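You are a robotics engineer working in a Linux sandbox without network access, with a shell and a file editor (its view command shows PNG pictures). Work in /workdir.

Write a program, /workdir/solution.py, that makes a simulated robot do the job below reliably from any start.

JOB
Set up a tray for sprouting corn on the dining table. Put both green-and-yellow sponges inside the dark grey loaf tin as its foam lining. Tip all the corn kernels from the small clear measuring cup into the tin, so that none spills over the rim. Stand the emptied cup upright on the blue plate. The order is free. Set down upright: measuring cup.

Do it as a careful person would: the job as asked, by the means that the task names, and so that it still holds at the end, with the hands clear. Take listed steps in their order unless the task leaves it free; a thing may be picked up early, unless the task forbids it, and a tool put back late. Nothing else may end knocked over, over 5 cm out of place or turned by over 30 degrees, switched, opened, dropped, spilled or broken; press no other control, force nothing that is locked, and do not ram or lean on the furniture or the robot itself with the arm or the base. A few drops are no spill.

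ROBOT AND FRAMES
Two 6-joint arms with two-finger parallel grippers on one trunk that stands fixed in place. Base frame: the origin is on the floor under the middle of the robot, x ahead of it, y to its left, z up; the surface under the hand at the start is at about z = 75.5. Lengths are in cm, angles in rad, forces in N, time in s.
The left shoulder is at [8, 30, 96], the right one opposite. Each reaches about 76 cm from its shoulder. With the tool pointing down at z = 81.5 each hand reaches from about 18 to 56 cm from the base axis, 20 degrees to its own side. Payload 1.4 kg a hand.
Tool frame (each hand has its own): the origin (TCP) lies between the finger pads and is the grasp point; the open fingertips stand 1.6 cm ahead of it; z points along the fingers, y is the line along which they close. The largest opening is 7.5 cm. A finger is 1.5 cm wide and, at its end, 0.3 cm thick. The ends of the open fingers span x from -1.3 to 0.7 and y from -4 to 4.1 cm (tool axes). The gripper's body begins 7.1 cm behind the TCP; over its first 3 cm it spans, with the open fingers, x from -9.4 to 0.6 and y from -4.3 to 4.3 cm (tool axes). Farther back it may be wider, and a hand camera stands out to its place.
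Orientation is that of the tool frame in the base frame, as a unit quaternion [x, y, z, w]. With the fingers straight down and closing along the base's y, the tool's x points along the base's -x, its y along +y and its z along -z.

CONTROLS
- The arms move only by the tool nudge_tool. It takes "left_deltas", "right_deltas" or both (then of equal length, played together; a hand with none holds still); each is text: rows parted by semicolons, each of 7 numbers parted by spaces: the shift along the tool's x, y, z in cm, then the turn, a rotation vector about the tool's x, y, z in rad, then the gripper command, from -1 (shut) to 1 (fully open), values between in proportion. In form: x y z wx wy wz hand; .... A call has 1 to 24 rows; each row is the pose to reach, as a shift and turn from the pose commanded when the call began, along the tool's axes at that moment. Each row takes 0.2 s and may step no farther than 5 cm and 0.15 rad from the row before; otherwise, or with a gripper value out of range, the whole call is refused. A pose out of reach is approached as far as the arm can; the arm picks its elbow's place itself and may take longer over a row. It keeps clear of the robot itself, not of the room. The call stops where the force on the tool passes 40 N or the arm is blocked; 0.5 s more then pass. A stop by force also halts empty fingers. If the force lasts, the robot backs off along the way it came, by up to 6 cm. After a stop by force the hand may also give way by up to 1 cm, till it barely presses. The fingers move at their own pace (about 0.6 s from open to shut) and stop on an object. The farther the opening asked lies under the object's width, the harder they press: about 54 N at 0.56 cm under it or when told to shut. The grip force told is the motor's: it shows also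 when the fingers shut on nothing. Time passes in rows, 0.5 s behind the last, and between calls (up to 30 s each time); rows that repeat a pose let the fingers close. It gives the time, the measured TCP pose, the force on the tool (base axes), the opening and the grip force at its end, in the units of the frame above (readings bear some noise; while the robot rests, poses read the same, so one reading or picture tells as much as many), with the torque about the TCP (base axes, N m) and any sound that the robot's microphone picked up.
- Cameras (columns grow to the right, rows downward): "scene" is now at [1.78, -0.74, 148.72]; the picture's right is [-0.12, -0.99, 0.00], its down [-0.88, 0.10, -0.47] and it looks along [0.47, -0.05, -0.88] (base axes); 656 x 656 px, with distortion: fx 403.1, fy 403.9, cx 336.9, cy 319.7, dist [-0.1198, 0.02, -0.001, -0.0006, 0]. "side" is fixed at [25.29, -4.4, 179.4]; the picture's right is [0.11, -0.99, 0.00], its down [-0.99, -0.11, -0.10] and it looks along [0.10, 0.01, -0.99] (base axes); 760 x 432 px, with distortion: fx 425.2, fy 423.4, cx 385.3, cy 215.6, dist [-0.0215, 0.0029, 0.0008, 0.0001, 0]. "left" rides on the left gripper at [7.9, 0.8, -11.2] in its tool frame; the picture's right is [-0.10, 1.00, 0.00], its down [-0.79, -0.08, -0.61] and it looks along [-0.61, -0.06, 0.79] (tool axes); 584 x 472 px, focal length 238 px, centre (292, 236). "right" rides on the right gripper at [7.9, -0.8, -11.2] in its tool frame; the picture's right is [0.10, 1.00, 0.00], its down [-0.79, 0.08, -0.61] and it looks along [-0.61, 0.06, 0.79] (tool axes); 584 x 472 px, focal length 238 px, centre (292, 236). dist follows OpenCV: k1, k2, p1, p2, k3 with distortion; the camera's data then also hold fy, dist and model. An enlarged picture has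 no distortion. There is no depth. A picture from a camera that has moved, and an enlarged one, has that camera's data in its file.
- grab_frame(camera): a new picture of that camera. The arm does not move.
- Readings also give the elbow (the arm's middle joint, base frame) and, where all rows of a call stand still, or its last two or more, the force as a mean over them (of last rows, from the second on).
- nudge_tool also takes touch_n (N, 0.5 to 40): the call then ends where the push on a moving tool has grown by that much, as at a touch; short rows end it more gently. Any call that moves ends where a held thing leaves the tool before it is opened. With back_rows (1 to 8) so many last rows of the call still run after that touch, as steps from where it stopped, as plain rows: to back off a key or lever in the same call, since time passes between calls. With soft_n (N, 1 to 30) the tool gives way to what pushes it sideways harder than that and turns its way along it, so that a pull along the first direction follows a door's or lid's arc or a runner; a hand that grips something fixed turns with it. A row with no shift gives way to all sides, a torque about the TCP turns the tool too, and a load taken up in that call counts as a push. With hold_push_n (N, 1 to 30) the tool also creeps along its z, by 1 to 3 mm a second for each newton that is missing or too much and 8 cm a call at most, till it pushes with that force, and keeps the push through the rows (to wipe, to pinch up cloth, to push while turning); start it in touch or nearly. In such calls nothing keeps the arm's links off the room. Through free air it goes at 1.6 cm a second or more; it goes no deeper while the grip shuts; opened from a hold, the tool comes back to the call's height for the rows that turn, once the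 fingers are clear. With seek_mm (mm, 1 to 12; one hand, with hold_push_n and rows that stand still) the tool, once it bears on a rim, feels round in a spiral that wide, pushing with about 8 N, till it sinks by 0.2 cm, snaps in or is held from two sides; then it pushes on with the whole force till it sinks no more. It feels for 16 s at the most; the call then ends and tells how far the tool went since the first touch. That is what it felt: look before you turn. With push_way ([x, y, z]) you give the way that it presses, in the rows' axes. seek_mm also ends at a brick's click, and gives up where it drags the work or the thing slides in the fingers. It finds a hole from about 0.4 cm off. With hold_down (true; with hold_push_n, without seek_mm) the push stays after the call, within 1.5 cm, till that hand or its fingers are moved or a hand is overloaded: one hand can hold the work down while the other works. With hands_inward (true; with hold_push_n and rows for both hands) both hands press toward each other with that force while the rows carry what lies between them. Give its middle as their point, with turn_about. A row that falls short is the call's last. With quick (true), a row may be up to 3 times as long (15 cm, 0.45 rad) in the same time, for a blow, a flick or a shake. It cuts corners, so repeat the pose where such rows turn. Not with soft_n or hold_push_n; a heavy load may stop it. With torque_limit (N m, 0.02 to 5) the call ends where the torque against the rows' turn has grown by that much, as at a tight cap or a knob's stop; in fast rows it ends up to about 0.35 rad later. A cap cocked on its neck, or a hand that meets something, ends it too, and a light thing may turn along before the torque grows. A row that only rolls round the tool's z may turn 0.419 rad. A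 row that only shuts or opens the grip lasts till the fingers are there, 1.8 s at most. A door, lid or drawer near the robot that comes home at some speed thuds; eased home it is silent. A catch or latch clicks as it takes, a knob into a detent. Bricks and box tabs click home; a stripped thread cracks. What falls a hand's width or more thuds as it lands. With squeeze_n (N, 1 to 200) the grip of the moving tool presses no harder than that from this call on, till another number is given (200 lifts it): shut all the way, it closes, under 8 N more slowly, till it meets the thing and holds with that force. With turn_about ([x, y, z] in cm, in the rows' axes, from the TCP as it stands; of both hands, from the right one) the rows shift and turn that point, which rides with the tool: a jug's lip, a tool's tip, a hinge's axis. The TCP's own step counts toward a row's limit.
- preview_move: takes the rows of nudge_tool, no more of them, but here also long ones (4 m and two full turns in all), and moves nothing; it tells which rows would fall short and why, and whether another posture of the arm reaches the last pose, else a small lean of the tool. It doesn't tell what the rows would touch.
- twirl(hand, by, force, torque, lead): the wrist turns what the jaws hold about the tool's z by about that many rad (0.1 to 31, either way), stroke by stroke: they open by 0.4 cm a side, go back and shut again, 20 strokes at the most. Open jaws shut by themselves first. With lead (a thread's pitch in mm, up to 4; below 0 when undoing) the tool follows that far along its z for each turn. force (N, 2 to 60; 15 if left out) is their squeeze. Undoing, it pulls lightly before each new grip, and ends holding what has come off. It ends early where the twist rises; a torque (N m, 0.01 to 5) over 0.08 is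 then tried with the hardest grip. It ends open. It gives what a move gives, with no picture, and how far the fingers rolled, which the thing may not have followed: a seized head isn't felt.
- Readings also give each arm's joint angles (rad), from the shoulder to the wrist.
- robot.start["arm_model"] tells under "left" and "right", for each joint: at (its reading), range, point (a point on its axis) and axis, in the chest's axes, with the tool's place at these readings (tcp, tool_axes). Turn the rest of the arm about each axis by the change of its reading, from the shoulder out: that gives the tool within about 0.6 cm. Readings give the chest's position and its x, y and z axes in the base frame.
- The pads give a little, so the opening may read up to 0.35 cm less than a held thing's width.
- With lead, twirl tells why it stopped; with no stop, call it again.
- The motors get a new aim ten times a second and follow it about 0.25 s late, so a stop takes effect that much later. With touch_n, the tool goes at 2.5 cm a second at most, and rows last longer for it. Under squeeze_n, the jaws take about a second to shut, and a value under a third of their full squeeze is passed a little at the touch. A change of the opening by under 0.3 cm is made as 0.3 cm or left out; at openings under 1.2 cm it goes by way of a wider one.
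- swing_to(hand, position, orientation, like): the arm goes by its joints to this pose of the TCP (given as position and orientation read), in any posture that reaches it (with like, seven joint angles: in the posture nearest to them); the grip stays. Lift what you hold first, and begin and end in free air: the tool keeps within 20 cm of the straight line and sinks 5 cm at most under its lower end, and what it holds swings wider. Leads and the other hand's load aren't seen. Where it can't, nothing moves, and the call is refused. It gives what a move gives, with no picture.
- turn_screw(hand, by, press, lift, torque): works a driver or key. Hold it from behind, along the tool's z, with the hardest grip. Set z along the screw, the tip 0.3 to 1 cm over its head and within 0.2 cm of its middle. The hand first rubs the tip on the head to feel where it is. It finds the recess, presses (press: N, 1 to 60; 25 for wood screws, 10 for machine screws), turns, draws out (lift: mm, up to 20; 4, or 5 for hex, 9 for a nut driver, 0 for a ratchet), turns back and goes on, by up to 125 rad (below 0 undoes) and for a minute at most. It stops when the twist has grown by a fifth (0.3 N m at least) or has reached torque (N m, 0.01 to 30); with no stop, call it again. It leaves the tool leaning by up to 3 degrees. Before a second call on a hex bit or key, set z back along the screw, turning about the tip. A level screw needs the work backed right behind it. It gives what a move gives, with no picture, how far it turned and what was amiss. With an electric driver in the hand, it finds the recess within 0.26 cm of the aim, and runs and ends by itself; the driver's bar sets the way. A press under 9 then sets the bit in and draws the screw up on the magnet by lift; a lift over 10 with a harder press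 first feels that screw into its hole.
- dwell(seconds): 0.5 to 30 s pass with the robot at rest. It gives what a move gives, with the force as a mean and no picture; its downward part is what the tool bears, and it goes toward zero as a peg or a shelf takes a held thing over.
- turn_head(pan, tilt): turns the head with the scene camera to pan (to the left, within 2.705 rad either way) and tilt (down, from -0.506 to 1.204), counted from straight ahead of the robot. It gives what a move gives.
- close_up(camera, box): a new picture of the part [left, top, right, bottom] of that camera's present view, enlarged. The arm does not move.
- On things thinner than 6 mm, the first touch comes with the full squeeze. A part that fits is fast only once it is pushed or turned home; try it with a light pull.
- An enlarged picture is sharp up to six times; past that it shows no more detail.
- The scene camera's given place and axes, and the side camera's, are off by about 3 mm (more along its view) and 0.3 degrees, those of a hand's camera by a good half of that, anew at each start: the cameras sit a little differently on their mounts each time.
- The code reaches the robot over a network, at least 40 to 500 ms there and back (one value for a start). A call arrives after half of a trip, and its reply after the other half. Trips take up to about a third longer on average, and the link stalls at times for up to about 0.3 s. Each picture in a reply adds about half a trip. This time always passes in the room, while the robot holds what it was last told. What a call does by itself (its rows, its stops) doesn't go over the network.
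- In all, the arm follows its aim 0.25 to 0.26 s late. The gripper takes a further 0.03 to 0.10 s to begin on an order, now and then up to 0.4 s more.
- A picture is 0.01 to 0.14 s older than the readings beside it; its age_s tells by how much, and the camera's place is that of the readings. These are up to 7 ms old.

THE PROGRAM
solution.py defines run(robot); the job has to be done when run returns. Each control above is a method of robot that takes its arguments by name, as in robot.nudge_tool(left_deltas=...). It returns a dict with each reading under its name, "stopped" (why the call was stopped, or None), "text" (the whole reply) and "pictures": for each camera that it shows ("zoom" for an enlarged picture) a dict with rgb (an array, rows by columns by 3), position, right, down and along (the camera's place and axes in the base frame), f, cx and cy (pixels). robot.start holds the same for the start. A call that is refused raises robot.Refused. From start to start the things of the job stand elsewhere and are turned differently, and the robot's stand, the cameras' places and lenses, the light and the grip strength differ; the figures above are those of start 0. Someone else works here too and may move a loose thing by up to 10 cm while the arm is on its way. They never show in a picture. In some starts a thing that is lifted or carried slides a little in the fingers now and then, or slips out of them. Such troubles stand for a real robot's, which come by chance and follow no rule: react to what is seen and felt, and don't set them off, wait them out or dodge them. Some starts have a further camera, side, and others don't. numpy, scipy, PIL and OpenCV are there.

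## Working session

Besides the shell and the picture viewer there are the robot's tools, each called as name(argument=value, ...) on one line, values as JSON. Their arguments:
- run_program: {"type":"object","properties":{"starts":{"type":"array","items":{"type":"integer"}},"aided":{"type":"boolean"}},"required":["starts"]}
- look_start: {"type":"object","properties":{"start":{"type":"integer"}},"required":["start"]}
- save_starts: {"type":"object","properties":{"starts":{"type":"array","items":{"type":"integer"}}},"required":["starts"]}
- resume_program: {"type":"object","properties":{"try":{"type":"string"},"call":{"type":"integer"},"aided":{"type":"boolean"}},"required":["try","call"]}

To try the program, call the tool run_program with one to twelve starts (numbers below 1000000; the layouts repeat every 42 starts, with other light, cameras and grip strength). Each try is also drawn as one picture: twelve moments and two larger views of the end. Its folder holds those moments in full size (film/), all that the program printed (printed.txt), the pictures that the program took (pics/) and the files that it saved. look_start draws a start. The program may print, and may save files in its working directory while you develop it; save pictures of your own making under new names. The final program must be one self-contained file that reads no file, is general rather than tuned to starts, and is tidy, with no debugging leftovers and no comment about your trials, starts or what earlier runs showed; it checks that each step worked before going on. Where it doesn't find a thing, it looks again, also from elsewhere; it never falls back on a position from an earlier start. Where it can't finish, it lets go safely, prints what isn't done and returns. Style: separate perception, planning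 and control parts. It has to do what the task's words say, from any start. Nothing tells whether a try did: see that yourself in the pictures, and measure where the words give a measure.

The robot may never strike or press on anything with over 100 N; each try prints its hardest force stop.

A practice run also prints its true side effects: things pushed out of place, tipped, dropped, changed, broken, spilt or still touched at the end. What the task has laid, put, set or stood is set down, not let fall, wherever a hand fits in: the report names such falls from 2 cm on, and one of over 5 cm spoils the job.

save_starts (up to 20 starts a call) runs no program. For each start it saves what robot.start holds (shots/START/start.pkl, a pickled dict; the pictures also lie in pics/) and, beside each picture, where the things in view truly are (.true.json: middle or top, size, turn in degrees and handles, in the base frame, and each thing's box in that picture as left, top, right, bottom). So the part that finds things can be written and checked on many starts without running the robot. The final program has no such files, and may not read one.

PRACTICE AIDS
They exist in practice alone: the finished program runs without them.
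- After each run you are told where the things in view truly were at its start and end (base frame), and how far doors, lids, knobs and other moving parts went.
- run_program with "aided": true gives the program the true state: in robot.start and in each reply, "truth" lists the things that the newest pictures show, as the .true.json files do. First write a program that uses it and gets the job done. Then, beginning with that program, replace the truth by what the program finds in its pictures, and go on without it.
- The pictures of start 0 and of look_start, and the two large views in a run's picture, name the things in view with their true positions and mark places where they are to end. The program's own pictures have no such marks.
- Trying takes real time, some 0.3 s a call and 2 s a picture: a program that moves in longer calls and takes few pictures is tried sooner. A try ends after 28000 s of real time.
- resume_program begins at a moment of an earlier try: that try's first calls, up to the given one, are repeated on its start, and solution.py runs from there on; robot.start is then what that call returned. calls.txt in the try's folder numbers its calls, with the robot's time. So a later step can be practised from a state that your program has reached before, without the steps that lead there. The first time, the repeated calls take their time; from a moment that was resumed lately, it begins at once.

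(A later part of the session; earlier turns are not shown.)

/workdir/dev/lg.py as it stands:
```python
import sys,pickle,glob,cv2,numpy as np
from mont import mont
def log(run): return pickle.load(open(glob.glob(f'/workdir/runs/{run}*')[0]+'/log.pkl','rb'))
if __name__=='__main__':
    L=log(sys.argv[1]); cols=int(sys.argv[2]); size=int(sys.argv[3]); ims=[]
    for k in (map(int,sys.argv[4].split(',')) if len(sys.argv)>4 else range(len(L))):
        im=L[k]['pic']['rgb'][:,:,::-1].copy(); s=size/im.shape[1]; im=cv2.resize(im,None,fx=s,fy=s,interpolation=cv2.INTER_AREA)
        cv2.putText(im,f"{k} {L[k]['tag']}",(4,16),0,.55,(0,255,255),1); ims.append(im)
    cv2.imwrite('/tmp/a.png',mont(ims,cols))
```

View /tmp/a.png

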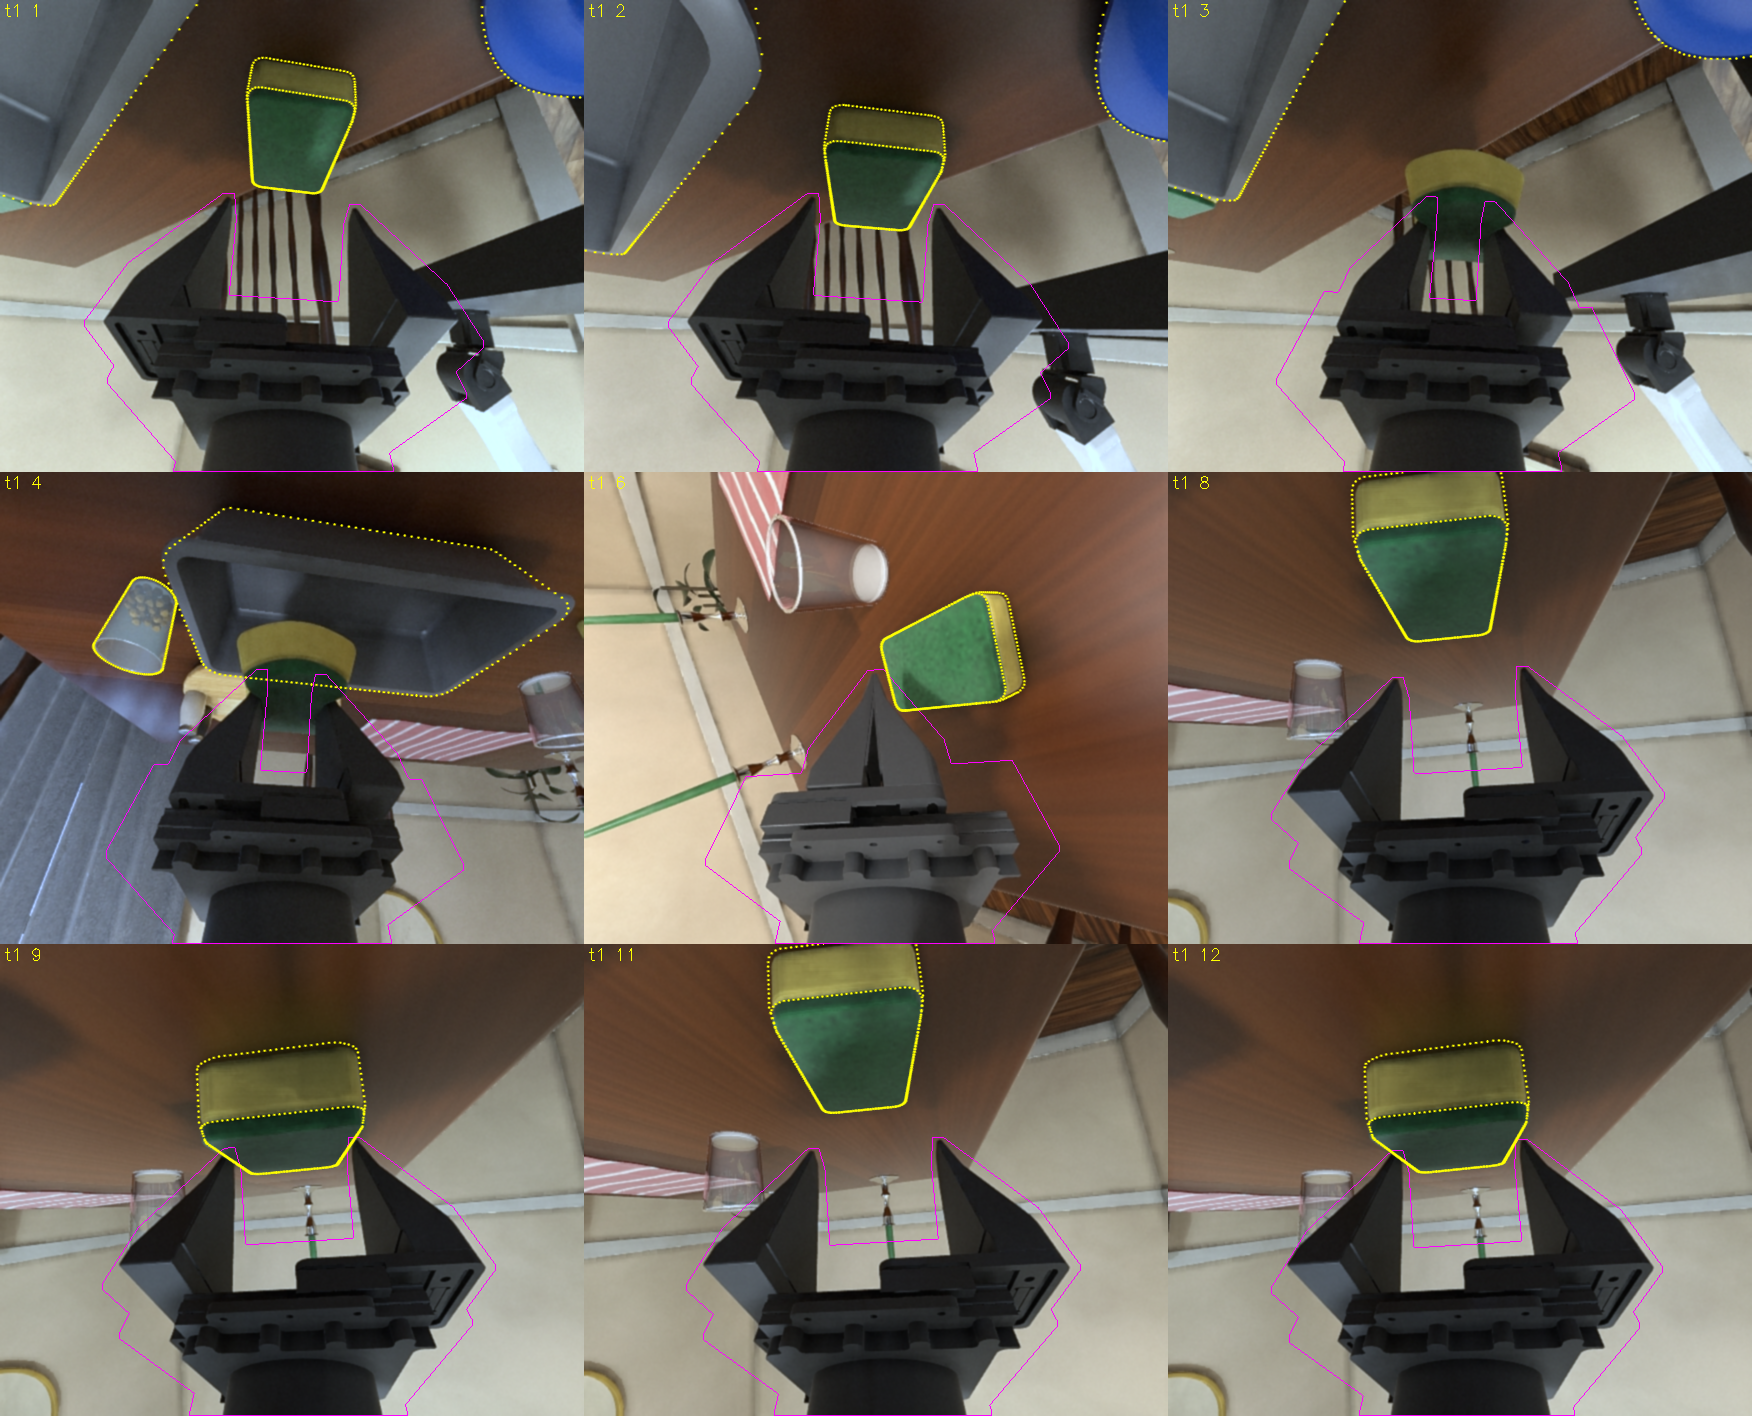

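```bash
cd /workdir/dev; ls -la; wc -l s*.py d_aid.py; cat build.sh; cat s0_head.py s1_geom.py
```

```text
total 208
drwxr-xr-x 2 agent agent  4096 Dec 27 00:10 .
drwxr-xr-x 8 agent agent  4096 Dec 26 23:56 ..
-rwxr-xr-x 1 agent agent   229 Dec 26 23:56 build.sh
-rw-r--r-- 1 agent agent  5199 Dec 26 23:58 d_aid.py
-rw-r--r-- 1 agent agent  2604 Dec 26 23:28 ex1.py
-rw-r--r-- 1 agent agent  1133 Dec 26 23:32 ex2.py
-rw-r--r-- 1 agent agent  3244 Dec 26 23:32 exlib.py
-rw-r--r-- 1 agent agent   844 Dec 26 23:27 kin.py
-rw-r--r-- 1 agent agent   606 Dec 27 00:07 lg.py
-rw-r--r-- 1 agent agent   838 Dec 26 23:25 mont.py
-rw-r--r-- 1 agent agent  2246 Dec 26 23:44 offline.py
-rw-r--r-- 1 agent agent  3098 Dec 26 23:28 p_geom.py
-rw-r--r-- 1 agent agent   550 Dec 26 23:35 pm.py
-rwxr-xr-x 1 agent agent   216 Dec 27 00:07 pr.sh
-rw-r--r-- 1 agent agent   534 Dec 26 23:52 s0_head.py
-rw-r--r-- 1 agent agent 11371 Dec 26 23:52 s1_geom.py
-rw-r--r-- 1 agent agent  8776 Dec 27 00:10 s2_old.py
-rw-r--r-- 1 agent agent 11255 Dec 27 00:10 s2_see.py
-rw-r--r-- 1 agent agent 20835 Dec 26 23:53 s3_plan.py
-rw-r--r-- 1 agent agent  4950 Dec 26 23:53 s4_ctl.py
-rw-r--r-- 1 agent agent  7957 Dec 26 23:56 s5_job.py
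-rw-r--r-- 1 agent agent   600 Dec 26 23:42 t10.py
-rw-r--r-- 1 agent agent  1200 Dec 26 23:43 t11.py
-rw-r--r-- 1 agent agent   767 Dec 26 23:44 t12.py
-rw-r--r-- 1 agent agent   529 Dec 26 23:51 t13.py
-rw-r--r-- 1 agent agent  1395 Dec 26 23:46 t14.py
-rw-r--r-- 1 agent agent  3394 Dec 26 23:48 t15.py
-rw-r--r-- 1 agent agent  1596 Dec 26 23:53 t16.py
-rw-r--r-- 1 agent agent  1765 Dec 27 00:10 t17.py
-rw-r--r-- 1 agent agent   446 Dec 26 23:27 t3.py
-rw-r--r-- 1 agent agent   449 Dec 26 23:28 t4.py
-rw-r--r-- 1 agent agent  1348 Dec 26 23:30 t5.py
-rw-r--r-- 1 agent agent  1382 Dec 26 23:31 t6.py
-rw-r--r-- 1 agent agent  1245 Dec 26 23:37 t7.py
-rw-r--r-- 1 agent agent  1489 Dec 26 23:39 t8.py
-rw-r--r-- 1 agent agent  1113 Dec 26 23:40 t9.py
-rw-r--r-- 1 agent agent   593 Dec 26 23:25 tab.py
-rw-r--r-- 1 agent agent  1148 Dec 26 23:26 tab2.py
   14 s0_head.py
  270 s1_geom.py
  182 s2_old.py
  193 s2_see.py
  360 s3_plan.py
  105 s4_ctl.py
  190 s5_job.py
   92 d_aid.py
 1406 total
#!/bin/bash
cd /workdir/dev
{ cat s0_head.py; echo; cat s1_geom.py; echo; echo; cat s2_see.py s3_plan.py s4_ctl.py s5_job.py "$@"; } > /workdir/solution.py
python3 -m py_compile /workdir/solution.py && wc -l /workdir/solution.py
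"""Line the loaf tin with both sponges, tip the corn into it and stand the cup on the plate.

Parts: geometry (things, arm, clearances), perception (pictures to poses),
planning (poses to hand paths), control (hand paths to robot calls) and the job itself.
Lengths are in cm, angles in rad, all in the base frame unless a name says otherwise.
"""
import itertools
from dataclasses import dataclass, field, replace

import cv2
import numpy as np
from scipy import ndimage, optimize
from scipy.spatial.transform import Rotation, Slerp

# ======================================================================================
# Geometry
# ======================================================================================

TABLE = 75.5
SPONGE = np.array([4.75, 3.25, 1.6])      # half sizes
TIN_RIM = np.array([12.55, 6.55])         # half sizes: outside of the rim, mouth, floor
TIN_MOUTH = np.array([11.8, 5.8])
TIN_BED = np.array([10.7, 4.8])
TIN_HEIGHT, TIN_FLOOR = 7.0, 0.7
CUP_HEIGHT, CUP_MOUTH, CUP_FOOT = 7.5, 2.6, 2.0
PLATE_RADIUS, PLATE_HEIGHT, PLATE_WELL, PLATE_FLOOR = 9.5, 2.2, 5.0, 0.8
BOARD = (np.array([4.0, 0.0, 87.8]), np.array([11.5, 41.5, 1.7]))   # the robot's shoulder board
OPENING = 7.5
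FINGERTIP = np.array([-0.2, 0.0, 1.6])    # in the tool frame, jaws shut

X, Y, Z = 0, 1, 2
UP = np.array([0.0, 0.0, 1.0])
deg = np.radians


def unit(v):
    v = np.asarray(v, float)
    return v / np.maximum(np.linalg.norm(v, axis=-1, keepdims=True), 1e-9)


def wrap(angle, period=2 * np.pi):
    return (angle + period / 2) % period - period / 2


def heading(angle):
    angle = np.asarray(angle, float)
    return np.stack([np.cos(angle), np.sin(angle), np.zeros_like(angle)], -1)


def rot(axis, angle):
    """Rotation matrices about the X, Y or Z axis."""
    angle = np.asarray(angle, float)
    i, j = (axis + 1) % 3, (axis + 2) % 3
    m = np.zeros(angle.shape + (3, 3))
    m[..., axis, axis] = 1.0
    m[..., i, i] = m[..., j, j] = np.cos(angle)
    m[..., j, i] = np.sin(angle)
    m[..., i, j] = -np.sin(angle)
    return m


def apply(matrix, vector):
    return np.einsum("...ij,...j->...i", matrix, vector)


def inverse(matrix):
    return np.swapaxes(matrix, -1, -2)


def tool_axes(azimuth, pitch, lean=0.0):
    """Tool orientation: down, pitched toward `azimuth` (camera trailing), leant about that way."""
    return rot(Z, azimuth) @ rot(X, lean) @ rot(Y, np.pi - np.asarray(pitch, float))


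def grid(*values):
    """All combinations of the given values, as one flat array for each."""
    return [a.ravel() for a in np.meshgrid(*values, indexing="ij")]


def box_distance(local, half):
    d = np.abs(local) - half
    return np.linalg.norm(np.maximum(d, 0), axis=-1) + np.minimum(d.max(-1), 0)


@dataclass
class Pose:
    """A frame, or a stack of frames: origin and axes (as columns)."""
    at: np.ndarray
    axes: np.ndarray = field(default_factory=lambda: np.eye(3))

    @staticmethod
    def flat(x, y, z, yaw=0.0):
        return Pose(np.stack(np.broadcast_arrays(x, y, z), -1).astype(float), rot(Z, yaw))

    @staticmethod
    def stack(poses, axis=0):
        return Pose(np.stack([p.at for p in poses], axis), np.stack([p.axes for p in poses], axis))

    @staticmethod
    def chain(parts):
        """One stack of the poses in a list of poses and stacks."""
        return Pose(np.concatenate([p.at.reshape(-1, 3) for p in parts]),
                    np.concatenate([p.axes.reshape(-1, 3, 3) for p in parts]))

    @property
    def yaw(self):
        return np.arctan2(self.axes[..., 1, 0], self.axes[..., 0, 0])

    def __getitem__(self, index):
        return Pose(self.at[index], self.axes[index])

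    def __len__(self):
        return len(self.at)

    def __matmul__(self, other):
        return Pose(self.at + apply(self.axes, other.at), self.axes @ other.axes)

    def inv(self):
        return Pose(-apply(inverse(self.axes), self.at), inverse(self.axes))

    def moved(self, shift):
        at = self.at + shift
        return Pose(at, np.broadcast_to(self.axes, at.shape + (3,)))

    def outer(self, points):
        """Points (M, 3) of this frame in the outer frame: (..., M, 3)."""
        return self.at[..., None, :] + points @ inverse(self.axes)

    def inner(self, points):
        return (points - self.at) @ self.axes


def hand_hull(opening):
    """Spheres (x, y, z, radius) in the tool frame that cover fingers, gripper and camera."""
    outline = ([(0.45, z) for z in (1.45, 0.5, -0.5, -1.5, -2.5, -3.5, -4.6, -5.8)]
               + [(-0.9, 1.45), (-2.4, 0.1), (-3.9, -1.3), (-5.4, -2.5), (-7.3, -3.7), (-9.2, -5.9)]
               + [(x, -4.6) for x in (-1.0, -2.6, -4.2, -5.9, -7.6, -9.2)])
    hull = [(x, side * (opening / 2 + 0.15 + 0.37 * min(1.45 - z, 6.1)), z, 0.15)
            for x, z in outline for side in (-1, 1)]
    hull += [(x, y, -7.0, 1.0) for x in (-0.4, -8.4) for y in (-3.4, -1.7, 0.0, 1.7, 3.4)]
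    hull += [(-4.4, y, -7.0, 1.0) for y in (-3.4, 3.4)]
    hull += [(-4.4, 0.0, z, 3.1) for z in (-9.0, -12.5, -16.5)]
    hull += [(x, 0.0, -11.1, 0.9) for x in (0.0, 1.6, 3.2, 4.8, 6.4)] + [(8.1, 0.0, -11.2, 1.9)]
    hull = np.array(hull)
    hull[:, 3] += 0.03 * np.maximum(np.linalg.norm(hull[:, :3], axis=1) - 5.0, 0.0)
    return hull


def sponge_hull():
    x, y, z = grid([-1, 0, 1], [-1, 1], [-1, 1])
    return np.c_[np.stack([x, y, z], -1) * (SPONGE - 0.6), np.full(len(x), 0.6)]


def cup_hull():
    """Spheres in the cup's frame, whose origin is the middle of its foot."""
    angle, height = grid(np.arange(8) * np.pi / 4, [0.3, 2.6, 4.9, CUP_HEIGHT - 0.3])
    radius = CUP_FOOT + (CUP_MOUTH - CUP_FOOT) * height / CUP_HEIGHT - 0.3
    return np.c_[heading(angle) * radius[:, None] + height[:, None] * UP, np.full(len(angle), 0.4)]


def carried(hull, held):
    """The hull of a held thing in the tool frame."""
    return np.c_[held.outer(hull[:, :3]), hull[:, 3]]


class Chain:
    """Closed-form kinematics of one arm: base yaw, three pitch joints, wrist yaw and roll."""
    OFFSET, UPPER, FORE, WRIST = 2.0, 26.4, (-6.0, 24.5), 7.4
    TCP = np.array([4.4, 0.0, 16.63])

    def __init__(self, side, model, chest):
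        self.sign = -1.0 if side == "left" else 1.0
        self.root = np.array([model["point"][0][0], model["point"][0][1], 0.0]) + chest
        self.limits = np.array(model["range"], float)

    def joints(self, tool):
        """Joint angles (elbow up) and the room left: rad to a limit, or a fifth of the cm to full stretch."""
        w = tool.at - tool.axes @ self.TCP - self.root
        yaw = np.arctan2(w[..., 1], w[..., 0])
        local = rot(Z, -yaw) @ tool.axes
        pitch = np.arctan2(local[..., 0, 2], local[..., 2, 2]) % (2 * np.pi)
        swing = -np.arcsin(np.clip(local[..., 1, 2], -1, 1))
        roll = np.arctan2(local[..., 1, 0], local[..., 1, 1])
        r = np.hypot(w[..., 0], w[..., 1]) - self.OFFSET - self.WRIST * np.sin(pitch)
        z = w[..., 2] - self.WRIST * np.cos(pitch)
        fore, crook = np.hypot(*self.FORE), np.arctan2(*self.FORE)
        span = np.hypot(r, z)
        bend = np.arccos(np.clip((span ** 2 - self.UPPER ** 2 - fore ** 2) / (2 * self.UPPER * fore), -1, 1))
        shoulder = np.arctan2(r, z) - np.arctan2(fore * np.sin(bend), self.UPPER + fore * np.cos(bend))
        elbow = bend - crook
        q = np.stack([self.sign * yaw, shoulder, 0 * yaw, elbow, wrap(pitch - shoulder - elbow),
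                      np.pi / 2 + self.sign * swing, self.sign * roll], -1)
        room = np.delete(np.minimum(q - self.limits[:, 0], self.limits[:, 1] - q), 2, -1).min(-1)
        room = np.minimum(room, 1.3 - np.abs(swing))
        return q, np.minimum(room, (self.UPPER + fore - span) / 5.0)

    def _links(self, q):
        base = rot(Z, self.sign * q[..., 0])
        pitches = np.cumsum(q[..., [1, 3, 4]], -1)
        upper, fore, wrist = (base @ rot(Y, pitches[..., k]) for k in range(3))
        elbow = self.root + base @ [self.OFFSET, 0, 0] + upper @ [0, 0, self.UPPER]
        return elbow, Pose(elbow + fore @ [self.FORE[0], 0, self.FORE[1]], wrist)

    def tool(self, q):
        q = np.asarray(q, float)
        _, wrist = self._links(q)
        axes = wrist.axes @ rot(X, self.sign * (q[..., 5] - np.pi / 2)) @ rot(Z, self.sign * q[..., 6])
        return Pose(wrist.at + wrist.axes @ [0, 0, self.WRIST] + axes @ self.TCP, axes)

    def arm_hull(self, q):
        """Centres and radii of spheres on the forearm, the wrist and its motor."""
        elbow, wrist = self._links(q)
        motor = wrist.outer(np.array([[0, 0, 0], [-3.5, 0, self.WRIST], [-7.0, 0, self.WRIST]]))
        fore = np.stack([wrist.at + share * (elbow - wrist.at) for share in (0.3, 0.6)], -2)
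        return np.concatenate([motor, fore], -2), np.array([4.8, 3.6, 3.8, 4.0, 4.0])


class Field:
    """Values on a regular grid in the base frame, read at the nearest cell."""

    def __init__(self, values, corner, cell=1.0):
        self.values, self.corner, self.cell = values, np.asarray(corner, float), cell

    def __call__(self, points):
        index = np.rint((points[..., :self.values.ndim] - self.corner) / self.cell).astype(int)
        return self.values[tuple(np.moveaxis(np.clip(index, 0, np.array(self.values.shape) - 1), -1, 0))]


@dataclass
class World:
    """What is on the table. Tin, plate and cup have their origin on the table, a sponge in its middle."""
    tin: Pose = None
    plate: Pose = None
    cup: Pose = None
    sponges: tuple = ()
    clutter: Field = None     # distance to everything else that stands on the table
    top: Field = None         # distance inward from the table's edge

    def without(self, sponge):
        return replace(self, sponges=tuple(s for s in self.sponges if s is not sponge))

    def in_tin(self, sponge):
        middle = self.tin.inner(sponge.at)
        return bool((np.abs(middle[:2]) < TIN_MOUTH).all())

    def tin_distance(self, points):
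        local = self.tin.inner(points)
        height = local[..., 2]
        share = np.clip(height / TIN_HEIGHT, 0, 1)[..., None]
        out = box_distance(local[..., :2], TIN_BED + (TIN_MOUTH - TIN_BED) * share - 0.8) - 0.8
        wall = box_distance(np.stack([out - 0.38, height], -1), [0.38, TIN_HEIGHT])
        return np.where(out < 0, np.minimum(wall, height - TIN_FLOOR), wall)

    def plate_distance(self, points):
        radius = np.linalg.norm(points[..., :2] - self.plate.at[:2], axis=-1)
        top = np.interp(radius, [PLATE_WELL, PLATE_WELL + 1.5, PLATE_RADIUS], [PLATE_FLOOR, 1.7, PLATE_HEIGHT])
        return box_distance(np.stack([radius, points[..., 2] - TABLE - top + 9], -1), [PLATE_RADIUS, 9])

    def things_distance(self, points):
        """Signed distance of points to the things on the table."""
        found = [np.full(points.shape[:-1], 50.0)]
        if self.tin is not None:
            found.append(self.tin_distance(points))
        if self.plate is not None:
            found.append(self.plate_distance(points))
        if self.cup is not None:
            local = self.cup.inner(points)
            radial = np.stack([np.hypot(local[..., 0], local[..., 1]), local[..., 2] - CUP_HEIGHT / 2], -1)
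            found.append(box_distance(radial, [CUP_MOUTH + 0.4, CUP_HEIGHT / 2 + 0.4]))
        found += [box_distance(s.inner(points), SPONGE) for s in self.sponges]
        if self.clutter is not None:
            found.append(self.clutter(points))
        return np.minimum.reduce(found)

    def gap(self, centres, radii):
        """Least clearance of each set of spheres (..., M, 3) from table, things and board."""
        gaps = centres[..., 2] - radii - TABLE
        low = gaps < 17.0
        points = centres[low]
        distance = np.minimum(self.things_distance(points), box_distance(points - BOARD[0], BOARD[1]) - 1.0)
        gaps[low] = np.minimum(gaps[low], distance - np.broadcast_to(radii, gaps.shape)[low])
        return gaps.min(-1)
```

```bash
cd /workdir/dev; cat s2_see.py; cat t17.py
```

```text
# ======================================================================================
# Perception
# ======================================================================================

def rounded_outline(half, radius, z):
    """Points round a level rectangle with rounded corners."""
    points = []
    for k, corner in enumerate(((1, 1), (-1, 1), (-1, -1), (1, -1))):
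        centre = np.r_[np.multiply(corner, np.subtract(half[:2], radius)), z]
        points.append(centre + radius * heading((k + np.linspace(0, 1, 5)) * np.pi / 2))
    sides = [np.linspace(arc[-1], after[0], 12)[1:-1] for arc, after in zip(points, points[1:] + points[:1])]
    return np.concatenate(points + sides)


def circle(radius, z):
    return radius * heading(np.arange(40) * np.pi / 20) + z * UP


def solid(*outlines):
    return np.concatenate(outlines)


# A thing's look: convex solids in its own frame, each with the colour cue that steps up at its outline.
SPONGE_PAD = solid(*(rounded_outline(SPONGE - inset, 0.8, z) for inset, z in ((0.05, 1.1), (0.15, SPONGE[2]))))
SPONGE_BODY = solid(SPONGE_PAD, *(rounded_outline(SPONGE - inset, 0.8, z) for inset, z in ((0, 0.9), (0, -1.3), (0.25, -SPONGE[2]))))
TIN_BODY = solid(rounded_outline(TIN_RIM, 1.9, TIN_HEIGHT - 0.15), rounded_outline(TIN_RIM, 1.9, TIN_HEIGHT - 0.45),
                 rounded_outline(TIN_BED + 0.2, 1.2, 0.1))
CUP_BODY = solid(circle(CUP_MOUTH - 0.05, CUP_HEIGHT), circle(CUP_FOOT, 0.0))
PLATE_BODY = solid(circle(PLATE_RADIUS, PLATE_HEIGHT - 0.1), circle(PLATE_RADIUS - 0.1, PLATE_HEIGHT - 0.4), circle(PLATE_WELL + 0.7, 0.0))
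SPONGE_LOOK = ((SPONGE_PAD, "green"), (SPONGE_BODY, "foam"))
TIN_LOOK = ((TIN_BODY, "cool"),)
CUP_LOOK = ((CUP_BODY, "cool"),)
PLATE_LOOK = ((PLATE_BODY, "cool"),)


class View:
    """A picture without lens distortion and colour cast, with its camera's place."""

    def __init__(self, picture, gains=None, tool=None, opening=OPENING):
        self.frame = Pose(np.asarray(picture["position"], float),
                          np.stack([picture["right"], picture["down"], picture["along"]], 1).astype(float))
        self.focal = np.array([picture["f"], picture.get("fy") or picture["f"]], float)
        self.centre = np.array([picture["cx"], picture["cy"]], float) - 0.5
        rgb = np.asarray(picture["rgb"], np.uint8)
        if picture.get("dist") is not None:
            lens = np.array([[self.focal[0], 0, self.centre[0]], [0, self.focal[1], self.centre[1]], [0, 0, 1]])
            rgb = cv2.undistort(rgb, lens, np.asarray(picture["dist"], float))
        self.rgb = cv2.GaussianBlur(rgb.astype(np.float32), (0, 0), 0.8) + 3.0
        self.shape = rgb.shape[:2]
        self.hidden = np.zeros(self.shape, bool) if tool is None else self._gripper_mask(tool, opening)
        self.gains = self._white_balance(tool) if gains is None else gains
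        self.rgb *= self.gains
        r, g, b = np.moveaxis(np.log(self.rgb), -1, 0)
        self.cues = {"green": np.clip((g - np.maximum(r, b) + 0.05) / 0.3, 0, 1),
                     "foam": np.clip((2 * g - r - b - 0.05) / 0.45, 0, 1),
                     "cool": (b - r) / 0.6}

    def _white_balance(self, tool):
        """Gains that make the robot's own grey parts grey: the gripper's rail, or the shoulder board."""
        if tool is None:
            x, y = grid(np.arange(4.0, 14.0), np.arange(-18.0, 19.0, 2.0))
            points = np.stack([x, y, np.full(len(x), 89.3)], -1)
        else:
            y, z = grid(np.arange(-2.0, 2.1, 0.25), np.arange(-8.4, -6.7, 0.2))
            points = tool.outer(np.stack([np.full(len(y), 0.5), y, z], -1))
        colours = self.sample(self.rgb, points[self.sees(points)])
        if len(colours) < 5:
            return np.ones(3, np.float32)
        tint = np.median(colours / colours.mean(-1, keepdims=True), 0)
        return (1.0 / tint).astype(np.float32)

    def _gripper_mask(self, tool, opening):
        """Pixels of a hand camera that the hand itself covers."""
        parts = [np.stack(grid([-9.4, 0.7], [-4.8, 4.8], [-8.6, -5.8]), -1),
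                 np.stack(grid([-4.4, -1.4], [-3.0, 3.0], [-12.0, -8.0]), -1)]
        for side in (-1, 1):
            tip = np.stack(grid([-1.0, 0.6], side * (opening / 2 + np.array([0.0, 0.3])), [1.7]), -1)
            root = np.stack(grid([-9.4, 0.6], side * (opening / 2 + np.array([0.2, 2.7])), [-7.0, -4.5]), -1)
            parts.append(np.concatenate([tip, root]))
        mask = np.logical_or.reduce([self.silhouette(tool.outer(part)) for part in parts])
        return cv2.dilate(mask.astype(np.uint8), np.ones((7, 7), np.uint8)).astype(bool)

    def project(self, points):
        local = self.frame.inner(points)
        return local[..., :2] / np.maximum(local[..., 2:], 0.5) * self.focal + self.centre

    def depth(self, points):
        return self.frame.inner(points)[..., 2]

    def sees(self, points):
        pixels = self.project(points)
        return ((pixels >= 0) & (pixels <= np.array(self.shape[::-1]) - 1)).all(-1) & (self.depth(points) > 1.0)

    @staticmethod
    def at_pixels(image, pixels, outside=np.nan):
        flat = pixels.reshape(-1, 2).astype(np.float32)
        padded = np.resize(flat, (len(flat) // 512 + 1, 512, 2))
        values = cv2.remap(image.astype(np.float32, copy=False), padded, None, cv2.INTER_LINEAR,
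                           borderMode=cv2.BORDER_CONSTANT, borderValue=(outside,) * 3)
        return values.reshape((-1,) + image.shape[2:])[:len(flat)].reshape(pixels.shape[:-1] + image.shape[2:])

    def sample(self, image, points, outside=0.0):
        return self.at_pixels(image, self.project(points), outside)

    def on_level(self, pixels, z):
        """Where the pixels' rays meet the level plane at height z."""
        rays = np.concatenate([(pixels - self.centre) / self.focal, np.ones(pixels.shape[:-1] + (1,))], -1)
        rays = rays @ self.frame.axes.T
        return self.frame.at + rays * ((z - self.frame.at[2]) / np.minimum(rays[..., 2:], -1e-3))

    def silhouette(self, points):
        mask = np.zeros(self.shape, np.uint8)
        points = points[self.depth(points) > 0.5]
        if len(points):
            cv2.fillConvexPoly(mask, cv2.convexHull((self.project(points) * 8).astype(np.int32)), 1, shift=3)
        return mask.astype(bool)

    def outline(self, pose, model, count=80):
        """Points of a convex model along its outline in the picture, and their outward pixel normals."""
        model = model[self.depth(pose.outer(model)) > 1.0]
        if len(model) < 3:
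            return np.zeros((0, 3)), np.zeros((0, 2))
        pixels = self.project(pose.outer(model))
        ring = cv2.convexHull(pixels.astype(np.float32), returnPoints=False)[:, 0]
        ring = np.r_[ring, ring[0]]
        run = np.r_[0, np.cumsum(np.linalg.norm(np.diff(model[ring], axis=0), axis=1))]
        stops = (np.arange(count) + 0.5) / count * run[-1]
        points = np.stack([np.interp(stops, run, values) for values in model[ring].T], -1)
        edges = np.diff(pixels[ring], axis=0)[np.searchsorted(run, stops) - 1]
        return points, unit(edges[:, ::-1] * [1, -1])


class Fitter:
    """Fits a thing's outlines to a view. Its six values are a shift and a turn about a pivot, in `frame`."""

    def __init__(self, view, look, hidden=None):
        self.view = view
        hidden = view.hidden if hidden is None else view.hidden | hidden
        self.parts = [(model, np.where(hidden, np.nan, view.cues[cue])) for model, cue in look]

    @staticmethod
    def changed(pose, changes, frame):
        return frame @ Pose(changes[..., :3], Rotation.from_rotvec(changes[..., 3:]).as_matrix()) @ frame.inv() @ pose

    def contrast(self, poses, around, width):
        """How well each pose's outlines, taken as they are at the pose `around`, part inside from outside."""
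        steps = []
        for model, cue in self.parts:
            points, normals = self.view.outline(around, model, 40)
            offsets = normals * (width * self.view.focal[0] / self.view.depth(around.outer(points)))[:, None]
            pixels = self.view.project(poses.outer(points))
            steps.append(self.view.at_pixels(cue, pixels - offsets) - self.view.at_pixels(cue, pixels + offsets))
        return np.nan_to_num(np.clip(np.concatenate(steps, -1), -0.5, 1.0), nan=0.3).mean(-1)

    def edges(self, pose, reach):
        """Outline points in sight, their normals, the edge pixels found within `reach` cm, and the edges' strength."""
        found = []
        for model, cue in self.parts:
            points, normals = self.view.outline(pose, model)
            pixels = self.view.project(pose.outer(points))
            spans = np.maximum(reach * self.view.focal[0] / self.view.depth(pose.outer(points)), 2.5)
            shares = np.linspace(-1, 1, 25)
            probes = pixels[:, None] + (spans[:, None] * shares)[..., None] * normals[:, None]
            steps = sum(self.view.at_pixels(cue, probes - d * normals[:, None])
                        - self.view.at_pixels(cue, probes + d * normals[:, None]) for d in (1.0, 2.5)) / 2
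            best = (np.nan_to_num(steps) * (1 - 0.3 * shares ** 2)).argmax(1)
            rows = np.flatnonzero(np.isfinite(steps[:, 8:17]).all(1))
            found.append((points[rows], normals[rows], probes[rows, best[rows]], np.nan_to_num(steps[rows, best[rows]])))
        return [np.concatenate(values) for values in zip(*found)]

    def fit(self, guess, spread, frame=None, search=True):
        """The pose near a guess, the share of its visible outline that the picture bears out, and the share in sight."""
        frame = Pose(guess.at) if frame is None else frame
        spread = np.asarray(spread, float)
        values = np.zeros(6)
        for step, width in ((0.8, 0.9), (0.3, 0.45)) if search else ():
            x, y, z, yaw = grid(np.arange(-3, 4), np.arange(-3, 4), np.arange(-1, 2), np.arange(-2, 3))
            tried = values + step * np.stack([x, y, z, 0 * x, 0 * x, yaw], -1)
            score = self.contrast(self.changed(guess, tried * spread, frame), self.changed(guess, values * spread, frame), width)
            values = tried[(score - 0.005 * (tried ** 2).sum(1)).argmax()]
        for reach in (0.8, 0.5, 0.3, 0.3):
            points, normals, pixels, strength = self.edges(self.changed(guess, values * spread, frame), reach)
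            if len(points) < 6:
                return guess, 0.0, 0.0
            sizes = self.view.depth(guess.outer(points)) / self.view.focal[0]
            for _ in range(3):
                poses = self.changed(guess, (values + 0.01 * np.r_[np.zeros((1, 6)), np.eye(6)]) * spread, frame)
                misses = ((self.view.project(poses.outer(points)) - pixels) * normals).sum(-1) / np.hypot(1.0, 0.07 / sizes)
                slopes = (misses[1:] - misses[0]) / 0.01
                weights = 0.15 * np.clip(strength / 0.4, 0, 1) ** 2 / (1 + (misses[0] * 0.2 / reach) ** 2) ** 2
                values = values - np.linalg.solve((slopes * weights) @ slopes.T + np.eye(6), slopes @ (weights * misses[0]) + values)
        support = ((strength > 0.2) & (np.abs(misses[0]) < 1.8)).mean()
        return self.changed(guess, values * spread, frame), support, len(points) / (80 * len(self.parts))
from offline import *
from lg import log
import sys
def P(x): return None if x is None else Pose(*x)
HS=[1.2,1.2,0.7,.05,.05,.1]
ims=[]
for run in sys.argv[1].split(','):
  for k,e in enumerate(log(run)):
    if e['cam']=='scene' or not any(t in e['tag'] for t in sys.argv[2].split(',')): continue
    tool=P(e['tool']); v=View(e['pic'],tool=tool,opening=e['opening']); im=canvas(v); mask_draw(im,v.hidden,(255,0,255))
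    w=truth_world(e['truth']+[dict(name='serving turntable',centre=[70,-20,0])]) if 0 else None
    out=[]
    for t in e['truth']:
        c=t['centre']; n=t['name']
        if n=='loaf tin': g,look=Pose.flat(c[0],c[1],TABLE,deg(t['yaw'])),TIN_LOOK
        elif n=='side plate': g,look=Pose.flat(c[0],c[1],TABLE),PLATE_LOOK
        elif n=='measuring beaker' and t['tilt']<20: g,look=Pose.flat(c[0],c[1],c[2]-3.75),CUP_LOOK
        elif n=='sponge' and c[2]<77.3: g,look=Pose.flat(c[0],c[1],c[2],spyaw(t)[0]),SPONGE_LOOK
        else: continue
        if np.linalg.norm(g.at-tool.at)>24: continue
        t0=time.time(); p,sup,vis=Fitter(v,look).fit(g,HS,Pose(tool.at))
        if vis<0.1: continue
        E=p@g.inv(); sh=E.outer(tool.at[None])[0]-tool.at
        out.append(f"{n.split()[-1][:3]} s{sup:.2f} v{vis:.2f} d{sh.round(1)} r{np.degrees(Rotation.from_matrix(E.axes).as_rotvec()).round()}")
        for m,_ in look:
            pts,_=v.outline(p,m,160)
            for u in v.project(p.outer(pts)): cv2.circle(im,(int(u[0]*16),int(u[1]*16)),10,(0,255,255),-1,cv2.LINE_AA,4)
    print(run[-2:],k,e['tag'],'|'.join(out),'%.2fs'%(time.time()-t0))
    cv2.putText(im,f"{run[-2:]} {k}",(4,16),0,.55,(0,255,255),1); ims.append(im)
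a,b=map(int,sys.argv[3].split(':')) if len(sys.argv)>3 else (0,12)
cv2.imwrite('/tmp/a.png',mont(ims[a:b],3))
```

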